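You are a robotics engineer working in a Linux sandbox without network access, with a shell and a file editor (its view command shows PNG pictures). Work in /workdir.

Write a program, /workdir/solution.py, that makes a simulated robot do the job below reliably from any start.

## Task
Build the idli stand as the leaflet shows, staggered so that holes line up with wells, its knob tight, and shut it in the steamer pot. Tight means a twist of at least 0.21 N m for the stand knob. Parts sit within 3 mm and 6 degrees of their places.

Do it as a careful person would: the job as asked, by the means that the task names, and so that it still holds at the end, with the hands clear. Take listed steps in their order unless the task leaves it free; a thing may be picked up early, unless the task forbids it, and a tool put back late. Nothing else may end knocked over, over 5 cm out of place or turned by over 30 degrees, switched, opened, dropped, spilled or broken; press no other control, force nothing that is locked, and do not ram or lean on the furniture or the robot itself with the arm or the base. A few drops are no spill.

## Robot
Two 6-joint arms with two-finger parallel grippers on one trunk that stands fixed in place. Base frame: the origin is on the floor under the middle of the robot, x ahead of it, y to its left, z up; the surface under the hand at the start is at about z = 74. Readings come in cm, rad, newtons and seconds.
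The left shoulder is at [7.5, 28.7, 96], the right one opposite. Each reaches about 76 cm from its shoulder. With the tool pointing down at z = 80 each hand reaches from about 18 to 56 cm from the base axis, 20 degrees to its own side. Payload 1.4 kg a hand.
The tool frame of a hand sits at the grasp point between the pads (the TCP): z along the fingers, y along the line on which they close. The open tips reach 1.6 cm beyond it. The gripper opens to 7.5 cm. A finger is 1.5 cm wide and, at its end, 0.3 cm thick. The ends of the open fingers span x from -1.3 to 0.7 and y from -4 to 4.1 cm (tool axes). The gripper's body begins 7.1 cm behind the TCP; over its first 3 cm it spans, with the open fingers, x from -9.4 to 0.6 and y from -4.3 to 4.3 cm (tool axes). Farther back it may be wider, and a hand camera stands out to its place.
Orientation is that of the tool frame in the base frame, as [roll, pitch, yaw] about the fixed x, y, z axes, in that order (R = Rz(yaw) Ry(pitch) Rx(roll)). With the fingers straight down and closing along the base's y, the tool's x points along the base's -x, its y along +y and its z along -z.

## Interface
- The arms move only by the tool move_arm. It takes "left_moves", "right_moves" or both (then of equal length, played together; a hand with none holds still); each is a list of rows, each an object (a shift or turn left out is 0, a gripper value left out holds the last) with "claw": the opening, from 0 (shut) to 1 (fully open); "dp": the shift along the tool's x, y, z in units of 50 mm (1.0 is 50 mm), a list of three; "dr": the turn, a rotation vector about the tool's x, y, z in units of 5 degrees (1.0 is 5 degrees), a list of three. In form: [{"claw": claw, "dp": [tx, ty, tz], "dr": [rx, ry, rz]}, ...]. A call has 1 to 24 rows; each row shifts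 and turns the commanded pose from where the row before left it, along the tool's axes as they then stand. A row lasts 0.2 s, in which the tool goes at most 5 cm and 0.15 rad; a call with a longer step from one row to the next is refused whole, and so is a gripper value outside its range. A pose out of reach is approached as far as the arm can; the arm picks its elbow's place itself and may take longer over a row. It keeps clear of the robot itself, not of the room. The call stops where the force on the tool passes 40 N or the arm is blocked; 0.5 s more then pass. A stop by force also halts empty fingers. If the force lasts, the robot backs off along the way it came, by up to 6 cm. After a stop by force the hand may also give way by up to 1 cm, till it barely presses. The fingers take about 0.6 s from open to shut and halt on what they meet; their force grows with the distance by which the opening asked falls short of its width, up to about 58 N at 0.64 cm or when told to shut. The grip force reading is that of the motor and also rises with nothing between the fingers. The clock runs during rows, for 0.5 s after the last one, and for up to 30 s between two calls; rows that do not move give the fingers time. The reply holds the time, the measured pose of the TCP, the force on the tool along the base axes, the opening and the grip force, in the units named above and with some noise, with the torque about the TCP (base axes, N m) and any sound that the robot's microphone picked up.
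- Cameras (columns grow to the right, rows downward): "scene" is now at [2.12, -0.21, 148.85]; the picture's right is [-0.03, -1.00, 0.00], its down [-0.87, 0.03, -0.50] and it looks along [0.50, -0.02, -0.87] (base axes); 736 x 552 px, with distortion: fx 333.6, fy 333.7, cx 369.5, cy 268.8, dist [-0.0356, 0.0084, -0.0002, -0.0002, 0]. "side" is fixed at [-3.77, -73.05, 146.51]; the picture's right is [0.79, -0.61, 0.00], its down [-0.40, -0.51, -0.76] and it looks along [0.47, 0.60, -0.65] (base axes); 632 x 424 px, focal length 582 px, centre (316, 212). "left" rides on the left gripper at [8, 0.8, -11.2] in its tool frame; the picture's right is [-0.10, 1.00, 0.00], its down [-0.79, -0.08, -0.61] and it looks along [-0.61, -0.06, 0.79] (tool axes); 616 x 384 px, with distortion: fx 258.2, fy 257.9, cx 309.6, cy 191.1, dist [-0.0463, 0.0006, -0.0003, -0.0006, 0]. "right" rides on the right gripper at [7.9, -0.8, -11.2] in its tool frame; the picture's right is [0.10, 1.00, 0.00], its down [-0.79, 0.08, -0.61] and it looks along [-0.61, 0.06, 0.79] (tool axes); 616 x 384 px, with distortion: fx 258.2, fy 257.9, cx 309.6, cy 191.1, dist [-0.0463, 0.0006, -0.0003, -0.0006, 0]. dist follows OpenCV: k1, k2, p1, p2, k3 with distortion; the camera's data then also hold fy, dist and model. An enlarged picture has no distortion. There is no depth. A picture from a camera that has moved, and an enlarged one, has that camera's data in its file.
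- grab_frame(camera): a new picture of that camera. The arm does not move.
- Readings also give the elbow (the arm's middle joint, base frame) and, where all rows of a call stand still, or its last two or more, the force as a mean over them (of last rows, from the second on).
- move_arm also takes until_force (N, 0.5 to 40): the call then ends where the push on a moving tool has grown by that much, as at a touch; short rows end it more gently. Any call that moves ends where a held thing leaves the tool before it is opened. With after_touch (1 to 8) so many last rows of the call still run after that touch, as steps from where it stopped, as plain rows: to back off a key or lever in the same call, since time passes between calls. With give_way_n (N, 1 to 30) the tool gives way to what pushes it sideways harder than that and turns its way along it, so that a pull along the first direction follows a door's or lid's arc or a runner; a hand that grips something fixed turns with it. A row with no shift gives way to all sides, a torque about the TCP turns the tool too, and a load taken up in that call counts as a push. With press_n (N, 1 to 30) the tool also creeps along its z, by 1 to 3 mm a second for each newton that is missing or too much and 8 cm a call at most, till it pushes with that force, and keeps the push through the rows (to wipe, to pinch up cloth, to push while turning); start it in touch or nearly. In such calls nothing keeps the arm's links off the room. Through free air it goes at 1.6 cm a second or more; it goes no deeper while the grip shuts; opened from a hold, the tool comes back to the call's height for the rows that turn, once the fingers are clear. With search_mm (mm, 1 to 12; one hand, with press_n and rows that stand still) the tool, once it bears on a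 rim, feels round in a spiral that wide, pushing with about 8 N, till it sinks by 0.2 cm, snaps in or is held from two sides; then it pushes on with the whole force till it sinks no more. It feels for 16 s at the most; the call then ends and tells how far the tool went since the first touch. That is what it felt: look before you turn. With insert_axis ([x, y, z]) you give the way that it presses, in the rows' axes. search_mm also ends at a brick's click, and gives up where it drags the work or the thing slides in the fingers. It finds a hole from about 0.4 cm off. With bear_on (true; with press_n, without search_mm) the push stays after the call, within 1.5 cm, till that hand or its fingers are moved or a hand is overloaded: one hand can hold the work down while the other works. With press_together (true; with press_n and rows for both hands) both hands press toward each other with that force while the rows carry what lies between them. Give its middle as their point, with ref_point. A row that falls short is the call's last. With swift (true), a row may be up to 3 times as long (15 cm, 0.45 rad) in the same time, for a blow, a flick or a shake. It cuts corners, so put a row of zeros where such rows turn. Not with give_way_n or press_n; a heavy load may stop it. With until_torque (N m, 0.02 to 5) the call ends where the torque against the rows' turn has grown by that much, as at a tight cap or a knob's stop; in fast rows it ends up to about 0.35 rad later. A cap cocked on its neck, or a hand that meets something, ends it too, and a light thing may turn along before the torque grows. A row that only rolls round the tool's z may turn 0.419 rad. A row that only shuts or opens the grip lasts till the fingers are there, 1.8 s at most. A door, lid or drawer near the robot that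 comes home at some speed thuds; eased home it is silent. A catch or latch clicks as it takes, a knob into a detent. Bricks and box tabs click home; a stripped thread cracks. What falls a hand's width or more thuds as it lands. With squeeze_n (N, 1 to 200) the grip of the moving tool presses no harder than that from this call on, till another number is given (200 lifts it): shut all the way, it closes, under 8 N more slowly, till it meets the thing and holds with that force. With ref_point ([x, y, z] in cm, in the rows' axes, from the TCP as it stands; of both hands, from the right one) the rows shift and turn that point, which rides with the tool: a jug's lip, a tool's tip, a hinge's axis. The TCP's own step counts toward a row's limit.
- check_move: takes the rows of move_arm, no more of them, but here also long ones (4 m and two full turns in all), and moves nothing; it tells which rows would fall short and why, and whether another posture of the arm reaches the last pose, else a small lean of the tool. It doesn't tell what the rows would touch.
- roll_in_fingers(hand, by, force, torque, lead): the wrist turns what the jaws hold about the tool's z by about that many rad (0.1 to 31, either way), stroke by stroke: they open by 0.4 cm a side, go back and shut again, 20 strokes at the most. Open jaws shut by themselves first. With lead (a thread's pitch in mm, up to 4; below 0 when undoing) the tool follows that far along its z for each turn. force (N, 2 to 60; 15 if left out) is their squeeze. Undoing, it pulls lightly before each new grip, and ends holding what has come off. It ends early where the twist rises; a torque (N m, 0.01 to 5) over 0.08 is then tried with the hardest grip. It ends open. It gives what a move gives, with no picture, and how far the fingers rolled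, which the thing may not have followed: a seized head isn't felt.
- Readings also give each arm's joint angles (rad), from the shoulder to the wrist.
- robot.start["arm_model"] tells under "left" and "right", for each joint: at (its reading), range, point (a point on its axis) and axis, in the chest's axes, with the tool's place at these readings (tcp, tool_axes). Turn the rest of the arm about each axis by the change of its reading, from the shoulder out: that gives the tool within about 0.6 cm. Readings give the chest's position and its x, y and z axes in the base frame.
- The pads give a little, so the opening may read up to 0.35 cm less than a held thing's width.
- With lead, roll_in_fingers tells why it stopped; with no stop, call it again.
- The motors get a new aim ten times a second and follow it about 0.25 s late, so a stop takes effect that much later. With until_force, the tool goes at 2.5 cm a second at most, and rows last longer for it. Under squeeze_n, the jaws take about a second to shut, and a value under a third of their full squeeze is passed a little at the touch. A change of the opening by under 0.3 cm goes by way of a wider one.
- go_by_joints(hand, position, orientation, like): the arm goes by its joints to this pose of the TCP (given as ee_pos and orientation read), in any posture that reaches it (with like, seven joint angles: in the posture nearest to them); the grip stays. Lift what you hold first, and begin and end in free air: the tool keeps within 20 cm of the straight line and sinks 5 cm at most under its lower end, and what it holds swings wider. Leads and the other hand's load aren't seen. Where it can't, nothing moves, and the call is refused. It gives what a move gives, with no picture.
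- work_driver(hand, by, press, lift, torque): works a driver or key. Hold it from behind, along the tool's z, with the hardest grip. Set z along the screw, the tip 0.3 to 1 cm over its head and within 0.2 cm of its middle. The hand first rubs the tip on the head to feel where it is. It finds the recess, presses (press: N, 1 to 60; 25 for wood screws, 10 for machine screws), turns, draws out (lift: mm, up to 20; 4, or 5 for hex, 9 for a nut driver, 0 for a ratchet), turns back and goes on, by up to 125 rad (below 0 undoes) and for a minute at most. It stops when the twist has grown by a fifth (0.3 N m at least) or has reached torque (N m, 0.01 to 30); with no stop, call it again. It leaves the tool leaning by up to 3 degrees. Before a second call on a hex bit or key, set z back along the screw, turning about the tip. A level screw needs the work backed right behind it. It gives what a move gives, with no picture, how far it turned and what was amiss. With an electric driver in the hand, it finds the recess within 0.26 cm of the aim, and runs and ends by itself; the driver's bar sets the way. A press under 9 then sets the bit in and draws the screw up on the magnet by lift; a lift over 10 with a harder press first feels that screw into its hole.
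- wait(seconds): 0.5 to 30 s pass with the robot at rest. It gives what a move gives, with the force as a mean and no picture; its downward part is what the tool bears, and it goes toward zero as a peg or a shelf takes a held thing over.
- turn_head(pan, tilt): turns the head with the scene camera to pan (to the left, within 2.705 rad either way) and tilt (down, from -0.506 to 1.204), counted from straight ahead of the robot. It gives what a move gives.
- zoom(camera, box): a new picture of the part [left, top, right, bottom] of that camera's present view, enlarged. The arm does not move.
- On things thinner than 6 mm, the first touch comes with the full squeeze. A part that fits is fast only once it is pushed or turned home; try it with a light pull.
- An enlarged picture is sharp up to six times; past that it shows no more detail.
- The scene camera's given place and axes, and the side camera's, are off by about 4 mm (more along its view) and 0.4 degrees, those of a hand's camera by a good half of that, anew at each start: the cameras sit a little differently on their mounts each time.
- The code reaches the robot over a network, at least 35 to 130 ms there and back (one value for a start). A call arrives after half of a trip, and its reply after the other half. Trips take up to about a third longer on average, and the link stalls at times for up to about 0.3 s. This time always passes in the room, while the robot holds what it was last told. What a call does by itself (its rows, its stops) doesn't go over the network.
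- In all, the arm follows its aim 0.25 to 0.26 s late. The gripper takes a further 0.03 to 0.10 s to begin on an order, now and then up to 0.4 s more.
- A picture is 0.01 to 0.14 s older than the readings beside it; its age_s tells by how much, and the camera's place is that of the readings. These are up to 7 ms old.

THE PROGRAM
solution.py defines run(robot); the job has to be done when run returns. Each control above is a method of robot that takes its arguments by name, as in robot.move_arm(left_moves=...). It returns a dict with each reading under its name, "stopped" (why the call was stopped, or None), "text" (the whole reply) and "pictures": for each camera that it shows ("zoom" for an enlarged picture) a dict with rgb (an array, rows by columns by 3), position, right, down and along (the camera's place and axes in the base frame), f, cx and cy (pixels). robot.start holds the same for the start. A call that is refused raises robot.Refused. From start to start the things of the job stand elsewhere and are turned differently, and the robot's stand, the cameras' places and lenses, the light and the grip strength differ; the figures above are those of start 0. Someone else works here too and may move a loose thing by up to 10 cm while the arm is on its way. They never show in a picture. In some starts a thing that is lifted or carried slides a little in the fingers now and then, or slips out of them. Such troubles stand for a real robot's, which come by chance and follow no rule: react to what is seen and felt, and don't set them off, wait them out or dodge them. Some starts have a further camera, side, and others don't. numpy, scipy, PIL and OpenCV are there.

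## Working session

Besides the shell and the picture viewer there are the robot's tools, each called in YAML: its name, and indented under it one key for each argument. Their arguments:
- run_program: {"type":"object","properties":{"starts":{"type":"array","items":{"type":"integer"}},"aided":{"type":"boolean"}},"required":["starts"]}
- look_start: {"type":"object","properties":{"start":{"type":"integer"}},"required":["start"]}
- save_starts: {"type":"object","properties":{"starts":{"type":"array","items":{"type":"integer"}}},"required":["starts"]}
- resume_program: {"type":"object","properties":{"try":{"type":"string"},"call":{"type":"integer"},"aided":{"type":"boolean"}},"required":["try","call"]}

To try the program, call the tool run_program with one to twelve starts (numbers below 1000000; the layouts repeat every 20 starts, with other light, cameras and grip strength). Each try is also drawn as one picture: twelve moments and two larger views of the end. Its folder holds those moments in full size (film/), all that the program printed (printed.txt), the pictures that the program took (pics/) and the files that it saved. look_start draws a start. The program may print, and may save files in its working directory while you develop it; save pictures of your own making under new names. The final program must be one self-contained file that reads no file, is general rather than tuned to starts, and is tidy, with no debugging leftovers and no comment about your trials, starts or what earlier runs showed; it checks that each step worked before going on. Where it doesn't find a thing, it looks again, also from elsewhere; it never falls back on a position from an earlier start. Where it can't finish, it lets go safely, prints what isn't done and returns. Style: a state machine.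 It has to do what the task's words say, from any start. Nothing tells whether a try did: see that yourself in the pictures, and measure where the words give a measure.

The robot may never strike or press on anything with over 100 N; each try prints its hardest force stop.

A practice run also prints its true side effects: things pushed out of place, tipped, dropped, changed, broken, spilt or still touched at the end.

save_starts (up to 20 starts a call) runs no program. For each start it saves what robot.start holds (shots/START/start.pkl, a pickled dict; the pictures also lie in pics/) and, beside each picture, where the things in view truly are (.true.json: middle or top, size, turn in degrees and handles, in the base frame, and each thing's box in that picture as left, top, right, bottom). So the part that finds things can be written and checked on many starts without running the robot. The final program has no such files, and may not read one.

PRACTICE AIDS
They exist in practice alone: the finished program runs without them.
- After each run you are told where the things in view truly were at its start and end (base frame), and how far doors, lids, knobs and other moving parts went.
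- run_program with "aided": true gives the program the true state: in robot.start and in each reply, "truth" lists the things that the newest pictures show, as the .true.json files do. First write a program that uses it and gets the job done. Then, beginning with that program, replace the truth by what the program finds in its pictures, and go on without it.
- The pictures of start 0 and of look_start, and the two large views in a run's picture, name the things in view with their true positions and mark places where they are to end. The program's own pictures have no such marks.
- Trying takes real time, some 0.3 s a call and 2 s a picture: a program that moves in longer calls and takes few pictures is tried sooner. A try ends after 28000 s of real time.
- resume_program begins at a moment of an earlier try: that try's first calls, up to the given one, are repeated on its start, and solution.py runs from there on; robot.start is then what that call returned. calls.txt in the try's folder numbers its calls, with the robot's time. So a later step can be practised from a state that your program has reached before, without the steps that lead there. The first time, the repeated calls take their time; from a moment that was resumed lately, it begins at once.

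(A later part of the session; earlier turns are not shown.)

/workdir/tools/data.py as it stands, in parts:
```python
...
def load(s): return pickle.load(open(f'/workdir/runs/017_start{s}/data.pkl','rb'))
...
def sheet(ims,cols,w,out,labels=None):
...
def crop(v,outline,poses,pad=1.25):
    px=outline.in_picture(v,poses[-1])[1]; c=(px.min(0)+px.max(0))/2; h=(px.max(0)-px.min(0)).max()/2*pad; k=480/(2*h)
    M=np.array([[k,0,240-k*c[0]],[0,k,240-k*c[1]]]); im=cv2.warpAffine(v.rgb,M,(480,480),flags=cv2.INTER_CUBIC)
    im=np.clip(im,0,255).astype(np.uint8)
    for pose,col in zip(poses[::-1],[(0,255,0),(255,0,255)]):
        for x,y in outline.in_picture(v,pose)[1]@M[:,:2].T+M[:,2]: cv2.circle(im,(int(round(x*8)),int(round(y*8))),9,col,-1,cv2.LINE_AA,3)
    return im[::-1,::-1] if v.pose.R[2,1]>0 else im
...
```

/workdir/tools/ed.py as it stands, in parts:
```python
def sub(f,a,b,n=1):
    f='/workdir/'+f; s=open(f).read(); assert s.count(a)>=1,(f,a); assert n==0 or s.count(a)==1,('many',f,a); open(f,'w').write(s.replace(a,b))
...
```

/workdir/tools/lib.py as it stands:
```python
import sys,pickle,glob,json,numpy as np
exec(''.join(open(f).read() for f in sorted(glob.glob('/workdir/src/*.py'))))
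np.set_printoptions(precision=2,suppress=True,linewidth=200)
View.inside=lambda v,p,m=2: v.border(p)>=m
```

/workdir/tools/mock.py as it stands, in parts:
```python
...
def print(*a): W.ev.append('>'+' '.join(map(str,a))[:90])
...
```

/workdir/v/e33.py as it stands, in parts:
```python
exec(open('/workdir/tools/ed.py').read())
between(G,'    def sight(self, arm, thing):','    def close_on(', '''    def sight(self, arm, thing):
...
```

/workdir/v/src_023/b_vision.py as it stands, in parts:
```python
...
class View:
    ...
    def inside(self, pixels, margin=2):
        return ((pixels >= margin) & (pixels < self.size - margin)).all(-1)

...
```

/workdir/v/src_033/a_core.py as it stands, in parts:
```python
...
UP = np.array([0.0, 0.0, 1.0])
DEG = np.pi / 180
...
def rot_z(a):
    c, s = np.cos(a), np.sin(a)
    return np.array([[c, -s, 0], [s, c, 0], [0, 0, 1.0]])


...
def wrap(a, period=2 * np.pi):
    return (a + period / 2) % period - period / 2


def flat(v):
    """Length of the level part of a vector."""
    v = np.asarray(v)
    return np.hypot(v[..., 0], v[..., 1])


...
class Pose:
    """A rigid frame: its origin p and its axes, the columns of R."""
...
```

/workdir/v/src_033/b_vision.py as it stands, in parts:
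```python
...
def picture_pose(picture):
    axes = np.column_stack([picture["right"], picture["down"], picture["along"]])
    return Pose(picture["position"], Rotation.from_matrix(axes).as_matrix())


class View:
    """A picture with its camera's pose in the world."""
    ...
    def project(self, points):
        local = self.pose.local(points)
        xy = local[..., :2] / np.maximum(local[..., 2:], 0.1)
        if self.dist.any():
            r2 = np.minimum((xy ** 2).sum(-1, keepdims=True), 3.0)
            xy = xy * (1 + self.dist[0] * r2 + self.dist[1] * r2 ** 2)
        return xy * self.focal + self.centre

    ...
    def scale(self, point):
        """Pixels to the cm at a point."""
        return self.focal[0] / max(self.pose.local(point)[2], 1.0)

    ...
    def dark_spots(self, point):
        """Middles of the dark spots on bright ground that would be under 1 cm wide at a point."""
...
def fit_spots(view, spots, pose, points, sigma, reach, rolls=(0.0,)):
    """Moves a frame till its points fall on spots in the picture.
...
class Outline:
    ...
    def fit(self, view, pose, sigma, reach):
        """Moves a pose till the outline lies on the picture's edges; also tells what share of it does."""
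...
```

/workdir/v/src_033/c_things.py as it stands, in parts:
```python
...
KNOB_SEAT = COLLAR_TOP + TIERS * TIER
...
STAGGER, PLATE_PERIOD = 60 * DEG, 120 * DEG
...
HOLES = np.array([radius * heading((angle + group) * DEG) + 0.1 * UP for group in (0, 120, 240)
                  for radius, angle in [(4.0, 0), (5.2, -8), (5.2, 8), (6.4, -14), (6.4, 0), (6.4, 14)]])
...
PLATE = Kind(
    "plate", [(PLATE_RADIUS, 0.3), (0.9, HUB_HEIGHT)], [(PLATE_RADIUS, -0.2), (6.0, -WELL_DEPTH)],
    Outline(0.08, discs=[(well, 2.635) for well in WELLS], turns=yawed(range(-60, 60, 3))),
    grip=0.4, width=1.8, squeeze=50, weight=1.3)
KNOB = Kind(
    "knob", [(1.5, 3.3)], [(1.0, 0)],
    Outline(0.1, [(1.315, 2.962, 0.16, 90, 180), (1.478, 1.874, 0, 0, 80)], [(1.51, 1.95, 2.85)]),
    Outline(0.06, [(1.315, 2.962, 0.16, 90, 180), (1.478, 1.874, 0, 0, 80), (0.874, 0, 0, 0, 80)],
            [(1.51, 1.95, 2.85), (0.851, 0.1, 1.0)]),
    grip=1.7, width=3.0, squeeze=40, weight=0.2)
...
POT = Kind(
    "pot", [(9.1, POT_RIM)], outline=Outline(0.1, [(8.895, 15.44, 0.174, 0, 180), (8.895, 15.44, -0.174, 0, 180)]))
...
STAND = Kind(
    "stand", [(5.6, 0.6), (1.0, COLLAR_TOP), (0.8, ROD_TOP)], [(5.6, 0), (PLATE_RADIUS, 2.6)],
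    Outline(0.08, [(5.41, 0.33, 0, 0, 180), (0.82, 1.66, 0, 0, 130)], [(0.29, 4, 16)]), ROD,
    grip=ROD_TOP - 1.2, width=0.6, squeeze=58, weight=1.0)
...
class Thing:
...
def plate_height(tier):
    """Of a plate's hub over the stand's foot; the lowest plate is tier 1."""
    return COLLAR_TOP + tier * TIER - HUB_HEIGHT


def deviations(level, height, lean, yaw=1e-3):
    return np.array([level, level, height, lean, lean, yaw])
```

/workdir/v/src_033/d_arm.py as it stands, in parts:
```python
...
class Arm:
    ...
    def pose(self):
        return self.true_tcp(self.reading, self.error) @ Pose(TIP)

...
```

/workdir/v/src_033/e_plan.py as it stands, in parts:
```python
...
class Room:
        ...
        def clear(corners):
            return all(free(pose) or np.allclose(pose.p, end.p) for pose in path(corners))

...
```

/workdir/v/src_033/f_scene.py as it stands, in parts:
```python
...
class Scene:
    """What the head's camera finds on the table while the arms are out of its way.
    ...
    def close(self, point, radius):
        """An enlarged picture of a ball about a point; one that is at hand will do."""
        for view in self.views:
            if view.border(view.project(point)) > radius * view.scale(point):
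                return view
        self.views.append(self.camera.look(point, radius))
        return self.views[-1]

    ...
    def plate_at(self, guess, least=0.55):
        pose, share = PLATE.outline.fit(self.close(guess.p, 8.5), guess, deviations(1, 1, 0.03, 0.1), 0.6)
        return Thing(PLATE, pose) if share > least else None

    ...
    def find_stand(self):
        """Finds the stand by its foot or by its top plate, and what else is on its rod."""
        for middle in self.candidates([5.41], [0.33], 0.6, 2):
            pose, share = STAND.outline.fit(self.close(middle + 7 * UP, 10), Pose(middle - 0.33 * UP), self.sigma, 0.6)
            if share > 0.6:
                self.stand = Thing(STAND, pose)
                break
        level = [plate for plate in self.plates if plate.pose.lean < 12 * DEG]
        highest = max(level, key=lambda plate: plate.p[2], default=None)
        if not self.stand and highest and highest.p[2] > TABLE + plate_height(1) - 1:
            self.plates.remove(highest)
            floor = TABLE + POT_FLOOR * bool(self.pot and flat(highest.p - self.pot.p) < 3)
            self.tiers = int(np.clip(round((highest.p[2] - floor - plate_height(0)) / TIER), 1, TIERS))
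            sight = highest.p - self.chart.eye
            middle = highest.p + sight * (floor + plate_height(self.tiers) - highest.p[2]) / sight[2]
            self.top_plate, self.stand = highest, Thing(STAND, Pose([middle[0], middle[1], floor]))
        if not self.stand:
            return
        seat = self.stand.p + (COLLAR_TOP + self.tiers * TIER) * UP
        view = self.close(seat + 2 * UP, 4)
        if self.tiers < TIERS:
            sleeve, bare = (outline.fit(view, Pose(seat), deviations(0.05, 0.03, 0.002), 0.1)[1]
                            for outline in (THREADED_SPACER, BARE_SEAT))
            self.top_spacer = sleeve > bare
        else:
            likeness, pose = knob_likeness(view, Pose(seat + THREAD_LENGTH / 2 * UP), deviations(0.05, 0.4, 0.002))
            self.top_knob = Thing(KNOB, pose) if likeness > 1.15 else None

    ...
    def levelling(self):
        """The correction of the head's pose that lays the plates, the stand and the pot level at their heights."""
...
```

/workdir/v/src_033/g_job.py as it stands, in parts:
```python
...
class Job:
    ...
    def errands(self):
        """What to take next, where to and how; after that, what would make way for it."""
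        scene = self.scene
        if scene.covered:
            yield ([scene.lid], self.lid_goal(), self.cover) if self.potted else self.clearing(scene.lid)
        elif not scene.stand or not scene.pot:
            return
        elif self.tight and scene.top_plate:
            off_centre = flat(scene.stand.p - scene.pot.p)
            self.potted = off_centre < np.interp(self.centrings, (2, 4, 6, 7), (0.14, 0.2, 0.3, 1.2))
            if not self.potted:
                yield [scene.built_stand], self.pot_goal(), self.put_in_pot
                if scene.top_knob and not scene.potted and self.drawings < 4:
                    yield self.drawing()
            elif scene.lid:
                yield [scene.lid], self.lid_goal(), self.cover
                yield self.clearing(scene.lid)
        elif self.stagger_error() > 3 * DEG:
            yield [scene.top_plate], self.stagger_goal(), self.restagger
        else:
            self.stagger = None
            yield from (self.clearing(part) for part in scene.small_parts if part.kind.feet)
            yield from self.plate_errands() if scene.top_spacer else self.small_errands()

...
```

```bash
cd /workdir && cat > tools/plainreplay.py <<'EOF'
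exec(open('/workdir/tools/data.py').read())
import os
class Plain:
    """head pictures of a plain run, served in order"""
    def __init__(s,name):
        s.d=f'/workdir/runs/{name}'
        s.calls=[l.split() for l in open(s.d+'/calls.txt')]
        pc=[int(c[0]) for c in s.calls if c[3] in('zoom','grab_frame')]
        files=sorted([f for f in os.listdir(s.d+'/pics') if f.endswith('.png') and not f.startswith('000')],key=lambda f:int(f.split('_')[0]))
        s.files=dict(zip(pc,files)); s.pc=pc
    def pic(s,c):
        p=s.d+'/pics/'+s.files[c]; j=json.load(open(p[:-3]+'json')); j['rgb']=cv2.imread(p)[...,::-1]; return j
    def surveys(s):
        out=[]; run=[]
        for c in s.pc:
            if run and c!=run[-1]+1: 
                if len(run)>=7: out.append(run)
                run=[]
            run.append(c)
        if len(run)>=7: out.append(run)
        return out
class SeqHead:
    def __init__(s,run,calls,level,lens=None):
        s.run,s.calls,s.level,s.k=run,calls,level,0; s.lens=lens; s.cache={}
    def view(s,c):
        if c not in s.cache: s.cache[c]=s.run.pic(c)
        return View(s.cache[c],s.level@picture_pose(s.cache[c]))
    def look(s,point=None,radius=None):
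        s.k+=1
        if s.k<=4: return s.view(s.calls[s.k-1])
        if s.k<=len(s.calls):
            v=s.view(s.calls[s.k-1])
            if v.inside(v.project(point),.8*min(radius*v.scale(point),270)): return v
        ok=[v for v in map(s.view,s.calls) if v.pose.p[2]>140 and v.inside(v.project(point),.8*min(radius*v.scale(point),270))]
        return max(ok,key=lambda v:v.focal[0]) if ok else s.view(s.calls[0])
def levelled(run):
    first=run.surveys()[0]; j=run.pic(first[0]); lens=View(j,picture_pose(j))
    h=SeqHead(run,first[1:],Pose(np.zeros(3)),lens); sc=Scene(h); level=sc.levelling(); lens.pose=level@lens.pose
    back=max([p.p[0]+9 for p in sc.plates]+[sc.pot.p[0]+12])
    return level,lens,back
EOF
cat > v/cent.py <<'EOF'
exec(open('/workdir/tools/plainreplay.py').read())
n=sys.argv[1]; run=Plain(n); level,lens,back=levelled(run); out=[]
for calls in run.surveys()[-8:]:
    try: sc=Scene(SeqHead(run,calls,level,lens),back)
    except Exception as e: print(n,calls[0],'ERR',e); continue
    if sc.pot and sc.stand and sc.potted: out.append('  %d pot %s stand %s d %s |%.2f| plate z %.2f lean %.1f cov %s'%(calls[0],sc.pot.p,sc.stand.p[:2],(sc.stand.p-sc.pot.p)[:2],flat(sc.stand.p-sc.pot.p),sc.top_plate.p[2],sc.top_plate.pose.lean/DEG,sc.covered))
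print(n); print('\n'.join(out))
EOF
nproc; for s in $(seq 240 251); do python v/cent.py 033_start$s > /tmp/c$s.txt 2>&1 & done; wait; cat /tmp/c24*.txt /tmp/c25*.txt
```

```text
2
033_start240
  643 pot [ 54.88 -27.31  74.  ] stand [ 54.66 -27.51] d [-0.22 -0.2 ] |0.30| plate z 88.50 lean 1.8 cov False
  677 pot [ 54.88 -27.3   74.  ] stand [ 55.04 -27.26] d [0.16 0.04] |0.17| plate z 88.50 lean 1.8 cov False
  721 pot [ 54.88 -27.3   74.  ] stand [ 54.86 -26.99] d [-0.01  0.31] |0.31| plate z 87.81 lean 0.1 cov False
  749 pot [ 54.88 -27.3   74.  ] stand [ 54.69 -27.32] d [-0.2  -0.02] |0.20| plate z 88.56 lean 1.8 cov False
033_start241
  564 pot [ 50.09 -36.14  74.  ] stand [ 50.11 -36.15] d [ 0.02 -0.01] |0.02| plate z 87.87 lean 0.1 cov False
033_start242

033_start243
  684 pot [ 64.71 -22.44  74.  ] stand [ 64.9  -22.52] d [ 0.2  -0.08] |0.21| plate z 88.22 lean 1.9 cov False
  721 pot [ 64.72 -22.44  74.  ] stand [ 64.68 -22.48] d [-0.04 -0.05] |0.06| plate z 88.41 lean 1.8 cov False
033_start244
  637 pot [ 50.43 -26.88  74.  ] stand [ 50.33 -26.86] d [-0.1   0.02] |0.10| plate z 87.82 lean 0.2 cov False
033_start245
  630 pot [ 54.48 -27.05  74.01] stand [ 54.48 -27.05] d [-0. -0.] |0.00| plate z 87.88 lean 0.1 cov False
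033_start246
  582 pot [ 54.82 -36.93  73.99] stand [ 54.77 -36.84] d [-0.05  0.09] |0.10| plate z 87.85 lean 0.1 cov False
033_start247
  590 pot [ 54.57 -26.8   74.  ] stand [ 54.53 -26.7 ] d [-0.04  0.1 ] |0.10| plate z 87.84 lean 0.1 cov False
033_start248
  630 pot [ 44.65 -31.7   74.01] stand [ 44.62 -31.55] d [-0.04  0.15] |0.16| plate z 87.81 lean 0.1 cov False
  666 pot [ 44.65 -31.71  74.01] stand [ 44.42 -31.79] d [-0.23 -0.08] |0.24| plate z 87.81 lean 0.1 cov False
  707 pot [ 44.66 -31.7   74.01] stand [ 44.77 -31.71] d [ 0.11 -0.01] |0.11| plate z 87.80 lean 0.1 cov False
033_start249
  597 pot [ 49.6  -26.79  74.  ] stand [ 49.69 -26.77] d [0.08 0.02] |0.08| plate z 87.81 lean 0.1 cov False
033_start250
  613 pot [ 54.76 -26.93  74.  ] stand [ 54.88 -26.91] d [0.12 0.02] |0.12| plate z 87.87 lean 0.1 cov False
033_start251
  595 pot [ 44.66 -36.51  74.  ] stand [ 44.76 -36.4 ] d [0.1  0.11] |0.15| plate z 87.87 lean 0.1 cov False
  634 pot [ 44.66 -36.52  74.  ] stand [ 44.63 -36.54] d [-0.03 -0.02] |0.04| plate z 87.86 lean 0.1 cov False
```

```bash
cd /workdir && cat > v/cent2.py <<'EOF'
exec(open('/workdir/tools/plainreplay.py').read())
ims=[];labs=[]
for n,c0 in (('033_start240',749),('033_start240',721),('033_start243',721)):
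    run=Plain(n); level,lens,back=levelled(run)
    calls=[c for c in run.surveys() if c[0]==c0][0]
    sc=Scene(SeqHead(run,calls,level,lens),back); v=sc.close(sc.top_plate.p,8.5)
    ims.append(crop(v,PLATE.outline,[sc.top_plate.pose],1.5)); labs.append(f'{n} {c0}')
    print(n,c0,sc.top_plate.p,sc.top_plate.pose.lean/DEG,PLATE.outline.fit(v,sc.top_plate.pose,deviations(1,1,0.03,0.1),0.6)[1], v.scale(sc.top_plate.p))
    g=Pose(sc.stand.p+plate_height(4)*UP,rot_z(sc.top_plate.pose.yaw))
    for sg in (deviations(0.4,0.015,0.002,0.1),deviations(0.4,0.1,0.002,0.1),deviations(0.4,0.3,0.01,0.1)):
        p,s=PLATE.outline.fit(v,g,sg,0.6); print('   firm',p.p,p.lean/DEG,s,(p.p-sc.pot.p)[:2], g.p[2])
sheet(ims,3,600,'v/c.png',labs)
EOF
python v/cent2.py; sed -n 1,30p src/c_things.py; sed -n 55,95p src/c_things.py
```

```text
033_start240 749 [ 54.12 -27.03  88.56] 1.788153654544293 0.5666666666666667 21.43623532777135
   firm [ 54.66 -27.21  87.89] 0.11135151665524967 0.7833333333333333 [-0.22  0.09] 87.9
   firm [ 54.73 -27.24  87.81] 0.07059936649112894 0.7916666666666666 [-0.16  0.06] 87.9
   firm [ 54.74 -27.25  87.8 ] 0.08684249002163155 0.7916666666666666 [-0.15  0.06] 87.9
033_start240 721 [ 54.94 -27.03  87.81] 0.11105584332664248 0.7833333333333333 21.152561086765044
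   firm [ 54.88 -27.    87.89] 0.13493039421490294 0.7916666666666666 [-0.    0.31] 87.9
   firm [ 54.93 -27.02  87.82] 0.08782259948343031 0.7916666666666666 [0.05 0.28] 87.9
   firm [ 54.93 -27.03  87.82] 0.11319182237741526 0.7916666666666666 [0.05 0.28] 87.9
033_start243 721 [ 64.16 -22.3   88.41] 1.7931682852016189 0.5333333333333333 21.44875993714343
   firm [ 64.57 -22.37  87.91] 0.006120496405837223 0.7583333333333333 [-0.14  0.06] 87.9
   firm [ 64.54 -22.36  87.94] 0.03804426586826973 0.7666666666666667 [-0.18  0.07] 87.9
   firm [ 64.54 -22.36  87.94] 0.052946355907364066 0.7666666666666667 [-0.18  0.07] 87.9
# ---------------------------------------------------------------- the things

ROD_TOP = 16.3
COLLAR_TOP = 1.6
SPACER_HEIGHT = 2.0
HUB_HEIGHT = 1.3
TIER = SPACER_HEIGHT + HUB_HEIGHT
TIERS = 4
KNOB_SEAT = COLLAR_TOP + TIERS * TIER
THREAD_LENGTH = 0.6  # from where the knob rests on the thread to its seat
WELL_DEPTH = 1.0
PLATE_RADIUS = 7.65
POT_RIM = 15.5
POT_FLOOR = 0.4
LID_SEAT = 14.7
STAGGER, PLATE_PERIOD = 60 * DEG, 120 * DEG
WELLS = [4.35 * heading(angle * DEG) + 0.02 * UP for angle in (60, 180, 300)]
HOLES = np.array([radius * heading((angle + group) * DEG) + 0.1 * UP for group in (0, 120, 240)
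                  for radius, angle in [(4.0, 0), (5.2, -8), (5.2, 8), (6.4, -14), (6.4, 0), (6.4, 14)]])


class Kind:
    """A round part; heights count from its foot, a plate's from the foot of its hub.

    body lists (radius, top) of upright cylinders that enclose it and hull (radius, height) of the
    rings that lead when it is carried. outline is what the head sees of it and handle what a hand's
    camera sees. The fingers' tips take it at the height grip, where it is width thick; they open
    wider by slack. A part that has fallen over counts from a point of its axis; feet tells how far
    along that axis the ends are on which it can be stood.
    """
    LyingOutline(SPACER_ENDS, yawed(range(-90, 90, 10))), LyingOutline(SPACER_ENDS, yawed([-8, 0, 8])),
    grip=-0.6, width=1.6, squeeze=30, weight=0.2, slack=2.2, feet=(-1.0, 1.0))
PLATE = Kind(
    "plate", [(PLATE_RADIUS, 0.3), (0.9, HUB_HEIGHT)], [(PLATE_RADIUS, -0.2), (6.0, -WELL_DEPTH)],
    Outline(0.08, discs=[(well, 2.635) for well in WELLS], turns=yawed(range(-60, 60, 3))),
    grip=0.4, width=1.8, squeeze=50, weight=1.3)
KNOB = Kind(
    "knob", [(1.5, 3.3)], [(1.0, 0)],
    Outline(0.1, [(1.315, 2.962, 0.16, 90, 180), (1.478, 1.874, 0, 0, 80)], [(1.51, 1.95, 2.85)]),
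    Outline(0.06, [(1.315, 2.962, 0.16, 90, 180), (1.478, 1.874, 0, 0, 80), (0.874, 0, 0, 0, 80)],
            [(1.51, 1.95, 2.85), (0.851, 0.1, 1.0)]),
    grip=1.7, width=3.0, squeeze=40, weight=0.2)
KNOB_ENDS = [Outline(0.08, [(0.874, 2.45, 0, 90, 180), (1.478, 0.58, 0, 90, 135), (1.315, -0.51, 0.16, 0, 85)],
                     [(1.48, -0.4, 0.5), (0.83, 1.2, 2.35)] * 2),
             Outline(0.08, [(1.315, 0.51, 0.16, 90, 180), (1.478, -0.58, 0, 45, 85), (0.874, -2.45, 0, 0, 85)],
                     [(1.48, -0.5, 0.4), (0.83, -2.35, -1.2)] * 2)]
LYING_KNOB = Kind(  # it rests on the rim of its head, or droops onto its stem as well
    "lying knob", [(2.5, 1.5)], [(1.5, -1.45)],
    LyingOutline(KNOB_ENDS, [turn @ Pose(np.zeros(3), rot_y(droop * DEG))
                             for turn in yawed(range(0, 360, 10)) for droop in (0, 18)]),
    LyingOutline(KNOB_ENDS, yawed([-8, 0, 8])),
    grip=-0.6, width=3.0, squeeze=40, weight=0.2, slack=2.0, feet=(2.45,))
LID = Kind(
    "lid", [(9.1, 1.6), (7.5, 3.2), (5.0, 4.7), (1.7, 8.0)], [(9.1, 0)],
    Outline(0.1, [(8.99, 0.885, 0.123, 0, 130), (8.99, 0.885, -0.123, 0, 110), (1.22, 7.22, 0.35, 80, 180)]),
    Outline(0.04, [(1.228, 7.185, 0.35, 90, 180), (1.354, 6.27, 0.2, 0, 90)], [(1.56, 6.5, 7.1)]),
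    grip=6.0, width=3.2, squeeze=50, weight=2.2)
POT = Kind(
    "pot", [(9.1, POT_RIM)], outline=Outline(0.1, [(8.895, 15.44, 0.174, 0, 180), (8.895, 15.44, -0.174, 0, 180)]))
POT_HANDLE = Kind("pot handle", [(2.4, 13.5)])
STAND = Kind(
    "stand", [(5.6, 0.6), (1.0, COLLAR_TOP), (0.8, ROD_TOP)], [(5.6, 0), (PLATE_RADIUS, 2.6)],
    Outline(0.08, [(5.41, 0.33, 0, 0, 180), (0.82, 1.66, 0, 0, 130)], [(0.29, 4, 16)]), ROD,
    grip=ROD_TOP - 1.2, width=0.6, squeeze=58, weight=1.0)
BUILT_STAND = Kind(  # its heights count from the foot of its knob
    "built stand", [(PLATE_RADIUS, -1.0), (1.5, 3.3)], [(5.6, -KNOB_SEAT), (PLATE_RADIUS, -12.0), (PLATE_RADIUS, -6.0)],
    KNOB.handle, grip=1.9, width=3.0, squeeze=58, weight=6.3)


class Thing:
    def __init__(self, kind, pose):
```

View /workdir/v/c.png

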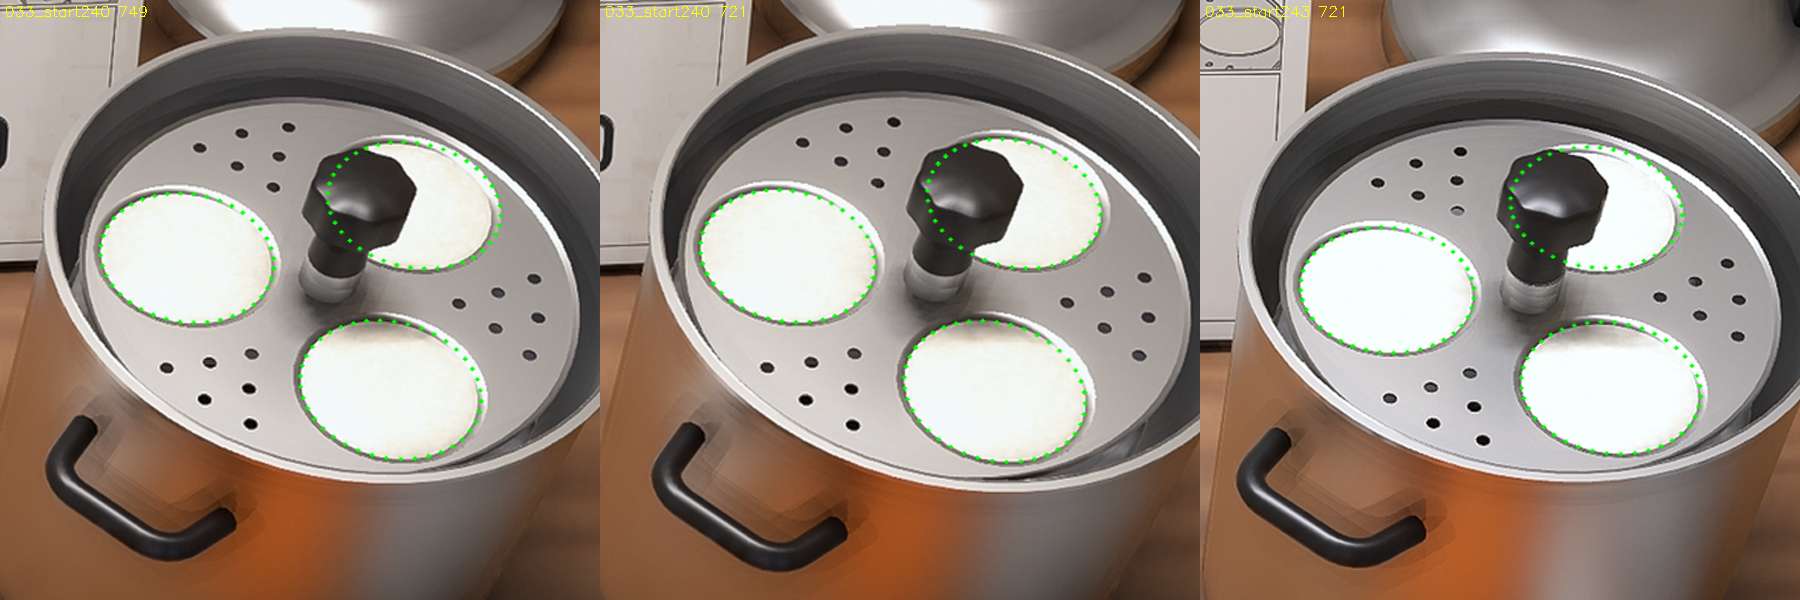

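```bash
cd /workdir && python -c "
import cv2
im=cv2.imread('runs/033_start240/film.png'); print(im.shape)
h,w=im.shape[:2]
cv2.imwrite('v/c.png',im[int(h*0.55):])
"
```

```text
(1000, 1280, 3)
```

View /workdir/v/c.png

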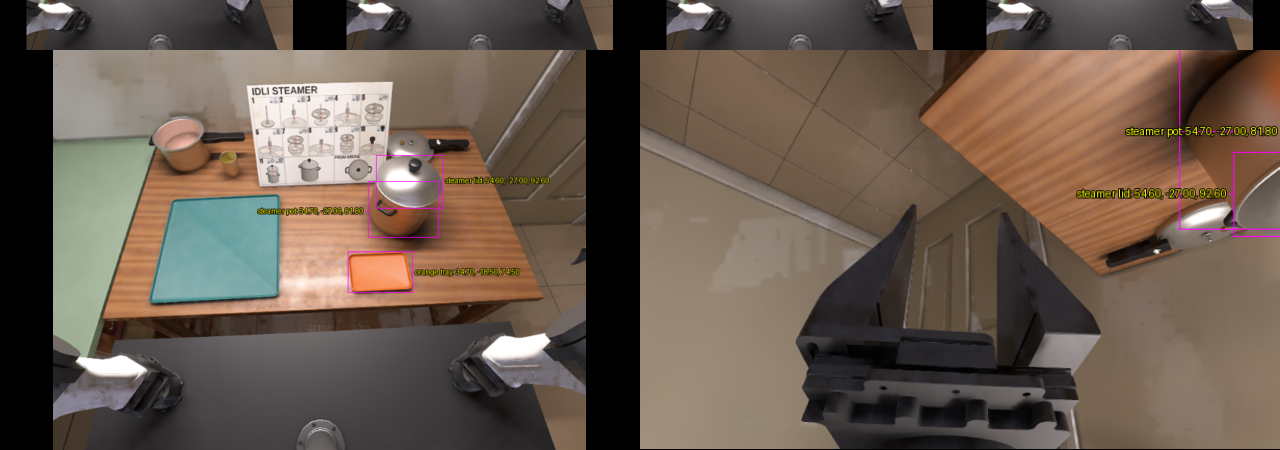

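```bash
cd /workdir && cat > v/cent3.py <<'EOF'
exec(open('/workdir/tools/plainreplay.py').read())
for n in sys.argv[1:]:
    run=Plain(n); level,lens,back=levelled(run)
    for calls in run.surveys()[-6:]:
        try: sc=Scene(SeqHead(run,calls,level,lens),back)
        except Exception as e: print(n,calls[0],'ERR',e); continue
        if not(sc.pot and sc.stand and sc.potted and sc.top_plate): continue
        v=sc.close(sc.top_plate.p,8.5); P=sc.pot.p
        s0=PLATE.outline.fit(v,sc.top_plate.pose,deviations(1,1,0.03,0.1),0.6)[1]
        g=Pose(sc.stand.p+plate_height(4)*UP,rot_z(sc.top_plate.pose.yaw))
        p,s=PLATE.outline.fit(v,g,deviations(0.4,0.015,0.002,0.1),0.6)
        h,used=fit_spots(v,v.dark_spots(p.p),p,HOLES,deviations(0.4,0.002,0.001,0.1),8)
        h2,used2=fit_spots(v,v.dark_spots(p.p),p,HOLES,deviations(0.4,0.4,0.01,0.1),8)
        k,sk=KNOB.outline.fit(sc.close(sc.stand.p+17*UP,3),Pose(sc.stand.p+KNOB_SEAT*UP),deviations(0.4,0.002,0.002),0.5)
        pf,sp=POT.outline.fit(sc.close(P+15.44*UP,12.5),sc.pot.pose,deviations(0.4,0.4,0.002),0.6)
        print('%s %d old %s %.2f firm %s %.2f holes %s %d freez %.2f knob %s %.2f potz %.2f'%(n[-3:],calls[0],(sc.stand.p-P)[:2],s0,(p.p-P)[:2],s,(h.p-P)[:2],used.sum(),h2.p[2]-87.9,(k.p-P)[:2],sk,pf.p[2]-74),flush=True)
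EOF
(python v/cent3.py 033_start24{0..5} 032_start22{1,2,3} > /tmp/a.txt 2>&1 & python v/cent3.py 033_start24{6..9} 033_start25{0,1} 032_start22{8,9} 032_start23{2,3} > /tmp/b.txt 2>&1; wait); cat /tmp/a.txt /tmp/b.txt
```

```text
240 643 old [-0.22 -0.2 ] 0.55 firm [-0.26 -0.08] 0.81 holes [-0.24 -0.11] 18 freez -0.06 knob [-0.36 -0.01] 0.67 potz 0.03
240 677 old [0.16 0.04] 0.57 firm [0.15 0.15] 0.79 holes [0.17 0.13] 18 freez -0.08 knob [0.04 0.22] 0.67 potz 0.04
240 721 old [-0.01  0.31] 0.78 firm [-0.    0.31] 0.79 holes [0.02 0.28] 18 freez -0.06 knob [-0.13  0.37] 0.60 potz 0.03
240 749 old [-0.2  -0.02] 0.57 firm [-0.22  0.09] 0.78 holes [-0.2   0.07] 18 freez -0.07 knob [-0.34  0.17] 0.67 potz 0.02
241 564 old [ 0.02 -0.01] 0.86 firm [ 0.02 -0.01] 0.86 holes [ 0.04 -0.03] 18 freez -0.06 knob [-0.02  0.06] 0.57 potz 0.05
243 684 old [ 0.2  -0.08] 0.49 firm [0.07 0.01] 0.78 holes [ 0.1  -0.01] 18 freez 0.03 knob [0.04 0.03] 0.83 potz -0.01
243 721 old [-0.04 -0.05] 0.53 firm [-0.14  0.06] 0.76 holes [-0.11  0.04] 18 freez 0.04 knob [-0.16  0.08] 0.77 potz -0.01
244 637 old [-0.1   0.02] 0.85 firm [-0.09  0.01] 0.85 holes [-0.06 -0.01] 18 freez -0.06 knob [-0.07  0.06] 0.73 potz 0.02
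245 630 old [-0. -0.] 0.78 firm [ 0. -0.] 0.79 holes [ 0.03 -0.03] 18 freez -0.04 knob [-0.13  0.02] 0.63 potz 0.04
222 549 old [-0.04  0.05] 0.79 firm [-0.03  0.04] 0.79 holes [-0.01  0.02] 18 freez -0.08 knob [-0.11  0.15] 0.63 potz 0.01
223 704 old [0.43 0.09] 0.87 firm [0.41 0.1 ] 0.87 holes [0.44 0.08] 16 freez 0.10 knob [0.37 0.08] 0.90 potz 0.17
223 750 old [-0.2  -0.14] 0.87 firm [-0.22 -0.13] 0.88 holes [-0.18 -0.15] 16 freez 0.10 knob [-0.26 -0.15] 0.93 potz 0.17
223 789 old [ 0.03 -0.18] 0.87 firm [ 0.02 -0.18] 0.87 holes [ 0.05 -0.2 ] 16 freez 0.10 knob [-0.02 -0.19] 0.97 potz 0.18
223 823 old [0.   0.19] 0.87 firm [-0.01  0.2 ] 0.87 holes [0.02 0.18] 16 freez 0.08 knob [-0.06  0.18] 0.97 potz 0.18
246 582 old [-0.05  0.09] 0.83 firm [-0.05  0.09] 0.83 holes [-0.03  0.06] 18 freez -0.07 knob [-0.1   0.07] 0.80 potz -0.02
247 590 old [-0.04  0.1 ] 0.82 firm [-0.03  0.09] 0.82 holes [-0.01  0.07] 16 freez -0.07 knob [-0.08  0.15] 0.83 potz -0.00
248 630 old [-0.04  0.15] 0.82 firm [-0.03  0.15] 0.83 holes [-0.    0.12] 18 freez -0.05 knob [-0.16  0.19] 0.83 potz 0.08
248 666 old [-0.23 -0.08] 0.85 firm [-0.22 -0.09] 0.85 holes [-0.2  -0.11] 18 freez -0.05 knob [-0.35 -0.04] 0.90 potz 0.07
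248 707 old [ 0.11 -0.01] 0.84 firm [ 0.12 -0.02] 0.82 holes [ 0.14 -0.04] 18 freez -0.05 knob [-0.02  0.04] 0.77 potz 0.07
249 597 old [0.08 0.02] 0.81 firm [0.09 0.01] 0.82 holes [ 0.11 -0.01] 18 freez -0.06 knob [-0.05  0.09] 0.83 potz 0.02
250 613 old [0.12 0.02] 0.80 firm [0.12 0.02] 0.80 holes [ 0.15 -0.  ] 16 freez -0.07 knob [-0.01  0.09] 0.80 potz 0.02
251 595 old [0.1  0.11] 0.78 firm [0.11 0.11] 0.78 holes [0.13 0.08] 18 freez -0.06 knob [0.1  0.13] 0.73 potz 0.03
251 634 old [-0.03 -0.02] 0.79 firm [-0.03 -0.03] 0.78 holes [-0.01 -0.05] 18 freez -0.07 knob [-0.04 -0.  ] 0.73 potz 0.03
228 613 old [-0.21  0.07] 0.84 firm [-0.2   0.06] 0.84 holes [-0.18  0.04] 18 freez -0.07 knob [-0.27  0.04] 0.63 potz 0.07
228 642 old [0.22 0.06] 0.85 firm [0.23 0.05] 0.85 holes [0.25 0.03] 18 freez -0.07 knob [0.16 0.03] 0.67 potz 0.06
228 681 old [-0.06 -0.08] 0.86 firm [-0.05 -0.09] 0.85 holes [-0.03 -0.11] 18 freez -0.07 knob [-0.1  -0.12] 0.67 potz 0.07
229 592 old [-0.03 -0.18] 0.58 firm [-0.09 -0.08] 0.82 holes [-0.07 -0.1 ] 18 freez -0.09 knob [-0.23 -0.03] 0.87 potz 0.03
229 637 old [-0.15  0.13] 0.82 firm [-0.14  0.13] 0.82 holes [-0.11  0.11] 18 freez -0.07 knob [-0.26  0.18] 0.87 potz 0.05
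229 681 old [0.04 0.21] 0.84 firm [0.05 0.2 ] 0.82 holes [0.07 0.18] 18 freez -0.08 knob [-0.07  0.24] 0.87 potz 0.04
229 728 old [-0.06 -0.23] 0.82 firm [-0.05 -0.23] 0.82 holes [-0.03 -0.26] 18 freez -0.04 knob [-0.17 -0.2 ] 0.90 potz 0.05
229 760 old [0.03 0.1 ] 0.83 firm [0.04 0.09] 0.83 holes [0.06 0.07] 18 freez -0.07 knob [-0.08  0.14] 0.90 potz 0.06
232 704 old [-0.04  0.04] 0.83 firm [-0.03  0.04] 0.83 holes [-0.01  0.03] 18 freez -0.04 knob [-0.09  0.1 ] 0.87 potz -0.03
233 677 old [-0.34  0.12] 0.85 firm [-0.34  0.12] 0.84 holes [-0.31  0.1 ] 18 freez -0.04 knob [-0.38  0.19] 0.87 potz -0.01
233 718 old [-0.   -0.08] 0.84 firm [-0.   -0.08] 0.85 holes [ 0.02 -0.1 ] 18 freez -0.04 knob [-0.04 -0.02] 0.80 potz -0.01
233 732 old [ 0.   -0.07] 0.85 firm [ 0.   -0.07] 0.85 holes [ 0.02 -0.1 ] 18 freez -0.04 knob [-0.04 -0.02] 0.80 potz 0.00
```

```bash
cd /workdir && cat tools/ed.py; grep -n "def deviations" -A6 src/a_core.py; cat v/reg.py | head -40; sed -n 278,405p src/g_job.py
```

```text
def sub(f,a,b,n=1):
    f='/workdir/'+f; s=open(f).read(); assert s.count(a)>=1,(f,a); assert n==0 or s.count(a)==1,('many',f,a); open(f,'w').write(s.replace(a,b))
def between(f,a,b,new):
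    f='/workdir/'+f; s=open(f).read(); i=s.index(a); j=s.index(b,i); open(f,'w').write(s[:i]+new+s[j:])
A,B,C,D,E,F,G=['src/'+n+'.py' for n in 'a_core b_vision c_things d_arm e_plan f_scene g_job'.split()]
exec(open('/workdir/tools/runlib.py').read())
import gc,re
for n in sys.argv[1:]:
    if not os.path.exists(f'runs/{n}/dev.pkl'): continue
    R=Run(n); L=open(f'runs/{n}/log.txt').read().split('\n'); bad=0
    for c in R.dev['states']:
        i=L.index('    state at call %d'%c); old=L[i+1].strip()
        try:
            j=replay(R,c); sc=j.scene
            new=' '.join(map(str,('scene tiers', sc.tiers, 'top_spacer', sc.top_spacer, 'covered', sc.covered, 'plates', len(sc.plates), 'spacers', len(sc.spacers), 'knob', bool(sc.knob))))
        except Exception as e: new=repr(e)
        if new!=old: print(n,c,[(a,x,y) for a,x,y in zip(old.split()[:-1],old.split()[1:],new.split()[1:]) if x!=y] or new,[(t.kind.name,t.p.round(1)) for t in sc.small_parts],flush=True)
        del j; gc.collect()
    print(n,'done',len(R.dev['states']),flush=True)
        for cost, thing, arm, grasp, load in sorted(ranked, key=lambda option: option[0])[:20]:
            if cost < np.inf:
                hover, over = hovering(thing, grasp), goal.best(arm, load)[1]
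                path = scene.room().route(arm, arm.goal, hover, hand_balls(thing.kind.opening))
                onward = flat(over.p - thing.p) < 1.5 or self.haul(arm, load, thing, hover, over @ load.pose.inverse())
                if path and onward and arm.allows(path + [grasp]):
                    return thing, arm, grasp, path
        return None

    def pick(self):
        thing, arm, grasp, path = self.plan
        kind = thing.kind
        self.picks += 1
        self.misses.append((arm, thing.p))
        arm.trim = np.zeros(6)
        arm.follow(path, kind.opening)
        arm.settle(0.3, 1)
        seen = self.sight(arm, thing)
        grasp = grasp.shifted(seen.apply(kind.grip * UP) - thing.pose.apply(kind.grip * UP))
        arm.way_out = grasp.p[2] + HOVER + kind.radius * np.sin(seen.lean)
        if thing is self.scene.top_plate:
            arm.way_out = max(arm.way_out, self.scene.stand.p[2] + ROD_TOP + 2)
        arm.sink(grasp, (HOVER, 1.0, 0) if flat(seen.p - thing.p) > 0.8 else (1.0, 0), seen.R[:, 2])
        arm.settle(0.15, 2)
        self.close_on(arm, kind, kind.squeeze)
        self.misses.clear()
        if kind is LID:  # its dark knob looks smaller, and so farther down, than it is
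            seen.p[2] = TABLE if seen.p[2] < TABLE + 0.15 and thing.pose.lean < 2 * DEG else seen.p[2] + 0.2
        arm.load, self.taken = Thing(kind, arm.pose.inverse() @ seen), Thing(kind, seen)
        arm.bear(kind.weight + (kind is STAND) * self.scene.tiers * PLATE.weight)
        self.lifted.add(kind)
        uncovers = kind is LID and (self.scene.covered or self.delivery == self.set_aside)
        return self.look if uncovers else self.delivery

    def sight(self, arm, thing):
        """Where a hand's camera sees a thing that should be close before it; if need be it searches wider.

        From so near, a plate's wells can be mistaken for each other, so a clear fit from beside the guess counts too.
        """
        kind, lean = thing.kind, np.sin(thing.pose.lean)
        sigma = deviations(0.5, 0.3, 0.01, 0.1) if kind is PLATE else deviations(0.3, 0.2, 0.002, 0.1)
        for least, doubt in ((0.4, 0.0), (0.55, 1.4)):
            view = arm.look(thing.pose.apply(kind.grip * UP), (9 if kind is PLATE else 3.3) + doubt)
            loose = sigma + lean * deviations(1, 1, 0.1) + doubt * deviations(0.6, 0.3, 0, 0)
            guesses = [thing.pose] + [thing.pose.shifted(by) for by in ring(1 + doubt / 2, 0, 6) if kind is PLATE]
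            pose, share = max((kind.handle.fit(view, guess, loose, 1.2 + doubt + lean) for guess in guesses),
                              key=lambda fit: fit[1] * (fit[1] > 0.6))
            if share > least:
                return Pose(pose.p, thing.pose.R) if kind.feet else pose  # the fingers will turn a lying part
        raise Trouble(f"the {kind.name} is not where it was")

    def close_on(self, arm, kind, squeeze):
        arm.grip(0, squeeze_n=squeeze)
        if not max(kind.width - 0.5, 0.15) < arm.opening < kind.width + 0.2:
            raise Trouble(f"the fingers have not closed on the {kind.name}")

    @property
    def carrier(self):
        return next((arm for arm in self.arms if arm.load), None)

    # Getting about.

    def withdraw(self, arm):
        """Lifts the hand clear, and its load out of the pot; an empty one leans as much more as its reach needs."""
        rise, pot = (arm.way_out or 0.0) - arm.goal.p[2], self.scene and self.scene.pot
        if arm.load and pot and flat(arm.load_pose.p - pot.p) < POT.radius:
            rise = max(rise, pot.p[2] + POT_RIM + 2 - arm.load_pose.apply(arm.load.kind.hull)[:, 2].min())
        if rise > 0.2:
            raised = arm.goal.shifted(rise * UP)
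            ends = (raised @ Pose(np.zeros(3), rot_y(-lean * DEG)) for lean in (0, 8, 16, 24))
            arm.slide(next((end for end in ends if arm.load or arm.margin(end) > 0.08), raised), 6 if arm.load else 12)
            if not arm.load and arm.lag[2] > 1.8:
                raise Trouble(f"something hangs on the {arm.side} hand")
        arm.way_out = None

    def haul(self, arm, load, taken, start, end, winding=False):
        """A way for an arm with a load, which is no longer where it was taken, or None."""
        gone = [thing for thing in self.scene.things if thing.kind is not POT and flat(thing.p - taken.p) < 1]
        return self.scene.room(gone).route(arm, start, end, hand_balls(load.kind.width),
                                           load.pose.apply(load.kind.hull), 13, winding)

    def route(self, arm, end, opening, winding):
        if arm.load:
            return self.haul(arm, arm.load, self.taken, arm.goal, end, winding)
        room = self.scene.room() if self.scene else Room([], 75.0)
        return room.route(arm, arm.goal, end, hand_balls(opening or arm.opening), winding=winding)

    def travel(self, arm, *ends, opening=None):
        """Goes to the first of some poses to which there is a way; with none, a load just lifted is put back."""
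        self.withdraw(arm)
        paths = (self.route(arm, end, opening, winding)
                 for winding in (False, True) for end in ends if arm.margin(end) > 0.05)
        path = next(filter(None, paths), None)
        if not path:
            if arm.load and flat(arm.load_pose.p - self.taken.p) < 1.5:
                self.put_down(arm, self.taken.pose)
            raise Trouble(f"there is no way for the {arm.side} arm")
        arm.trim = np.zeros(6)
        arm.follow(path, opening)

    def park(self, arm):
        """Takes an arm out of the head's view; a load stays upright and over the table."""
        if arm.parked:
            return
        side = np.sign(arm.base[1])
        if arm.load:
            tilt = stance(arm, arm.goal)[4]
            height = max(97, TABLE + 12 - (arm.load.pose.apply(arm.load.kind.hull) @ arm.goal.R[2]).min())
            self.travel(arm, *[pose_at(arm, reach, side * 40 * DEG, height, 0, tilt) for reach in (29, 34, 40, 46, 52)])
        else:
            self.travel(arm, Pose([20, side * 52, 100], hand_axes(side * 50 * DEG, 20 * DEG)))
        if arm.adrift and not arm.load:
            arm.realign()
        arm.parked = True

    def carry(self, arm, goal):
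        """Brings the load over its goal; returns the pose in which it is to be let go, or None."""
        _, over, end = goal.best(arm, arm.load)
        if end and flat(arm.load_pose.p - end.p) > 1.5:
            self.travel(arm, arm.tip_for(over))
            arm.settle(0.3, 2)
        if end:
            arm.way_out = arm.tip_for(over).p[2]
        return end

    def bring(self, arm, pose, within=0.07, speed=6.0):
        arm.slide(arm.tip_for(pose), speed)
        arm.settle(within)
```

```bash
cd /workdir && md5sum solution.py v/final_033.py && diff -rq src v/src_033; grep -n "def deviations" -A6 src/*.py; grep -n "plate_at" src/*.py
```

```text
3312f09d3c4761b524c211b393e8612e  solution.py
3312f09d3c4761b524c211b393e8612e  v/final_033.py
src/c_things.py:112:def deviations(level, height, lean, yaw=1e-3):
src/c_things.py-113-    return np.array([level, level, height, lean, lean, yaw])
src/c_things.py-114-
src/c_things.py-115-
src/f_scene.py:159:    def plate_at(self, guess, least=0.55):
src/f_scene.py:168:            plate = not in_line(middle, known, self.chart.eye) and self.plate_at(Pose(middle - 0.1 * UP), 0.45)
src/f_scene.py:197:            self.plates += itertools.islice(filter(None, map(self.plate_at, leads)), 1)
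```

```bash
cd /workdir && cat > v/e1.py <<'EOF'
exec(open('/workdir/tools/ed.py').read())
sub(F,'''    def plate_at(self, guess, least=0.55):
        pose, share = PLATE.outline.fit(self.close(guess.p, 8.5), guess, deviations(1, 1, 0.03, 0.1), 0.6)
''','''    def plate_at(self, guess, least=0.55, sigma=deviations(1, 1, 0.03, 0.1)):
        pose, share = PLATE.outline.fit(self.close(guess.p, 8.5), guess, sigma, 0.6)
''')
sub(F,'''        """Finds the stand by its foot or by its top plate, and what else is on its rod."""
''','''        """Finds the stand by its foot or by its top plate, and what else is on its rod.

        A half hidden well can tilt a plate's fit, so the top plate is fitted again, held level at its tier.
        """
''')
sub(F,'''            self.top_plate, self.stand = highest, Thing(STAND, Pose([middle[0], middle[1], floor]))
''','''            seated = self.plate_at(Pose(middle, rot_z(highest.pose.yaw)), 0.6, deviations(0.4, 0.015, 0.002, 0.1))
            self.top_plate = seated or highest
            self.stand = Thing(STAND, Pose(np.r_[(seated.p if seated else middle)[:2], floor]))
''')
sub(G,"np.interp(self.centrings, (2, 4, 6, 7), (0.14, 0.2, 0.3, 1.2))","np.interp(self.centrings, (4, 7, 9, 10), (0.14, 0.2, 0.3, 1.2))")
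EOF
python v/e1.py && cat > v/cent4.py <<'EOF'
exec(open('/workdir/tools/plainreplay.py').read())
orig=Scene.plate_at; LOG=[]
def spy(self,guess,least=0.55,sigma=deviations(1,1,0.03,0.1)):
    if least==0.6:
        p,s=PLATE.outline.fit(self.close(guess.p,8.5),guess,sigma,0.6); LOG.append((s,(p.p-guess.p).round(2),round(wrap(p.yaw-guess.yaw,PLATE_PERIOD)/DEG,1)))
    return orig(self,guess,least,sigma)
Scene.plate_at=spy
for n in sys.argv[1:]:
    run=Plain(n); level,lens,back=levelled(run); out=[]
    for calls in run.surveys()[3:]:
        LOG.clear()
        try: sc=Scene(SeqHead(run,calls,level,lens),back)
        except Exception as e: out.append('ERR'); continue
        if LOG: out.append('t%d%s%s %.2f d%.2f y%.1f'%(sc.tiers,'s'*sc.top_spacer,'k'*bool(sc.top_knob),LOG[0][0],flat(LOG[0][1]),LOG[0][2]))
    print(n[-3:],' | '.join(out),flush=True)
EOF
(timeout 200 python v/cent4.py 033_start24{0..5} > /tmp/a.txt 2>&1 & timeout 200 python v/cent4.py 033_start24{6..9} 033_start25{0,1} > /tmp/b.txt 2>&1; wait); cat /tmp/a.txt /tmp/b.txt
```

```text
Traceback (most recent call last):
  File "/workdir/v/cent4.py", line 14, in <module>
    if LOG: out.append('t%d%s%s %.2f d%.2f y%.1f'%(sc.tiers,'s'*sc.top_spacer,'k'*bool(sc.top_knob),LOG[0][0],flat(LOG[0][1]),LOG[0][2]))
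                                                            ~~~^~~~~~~~~~~~~~
TypeError: can't multiply sequence by non-int of type 'numpy.bool'
Traceback (most recent call last):
  File "/workdir/v/cent4.py", line 14, in <module>
    if LOG: out.append('t%d%s%s %.2f d%.2f y%.1f'%(sc.tiers,'s'*sc.top_spacer,'k'*bool(sc.top_knob),LOG[0][0],flat(LOG[0][1]),LOG[0][2]))
                                                            ~~~^~~~~~~~~~~~~~
TypeError: can't multiply sequence by non-int of type 'numpy.bool'
```

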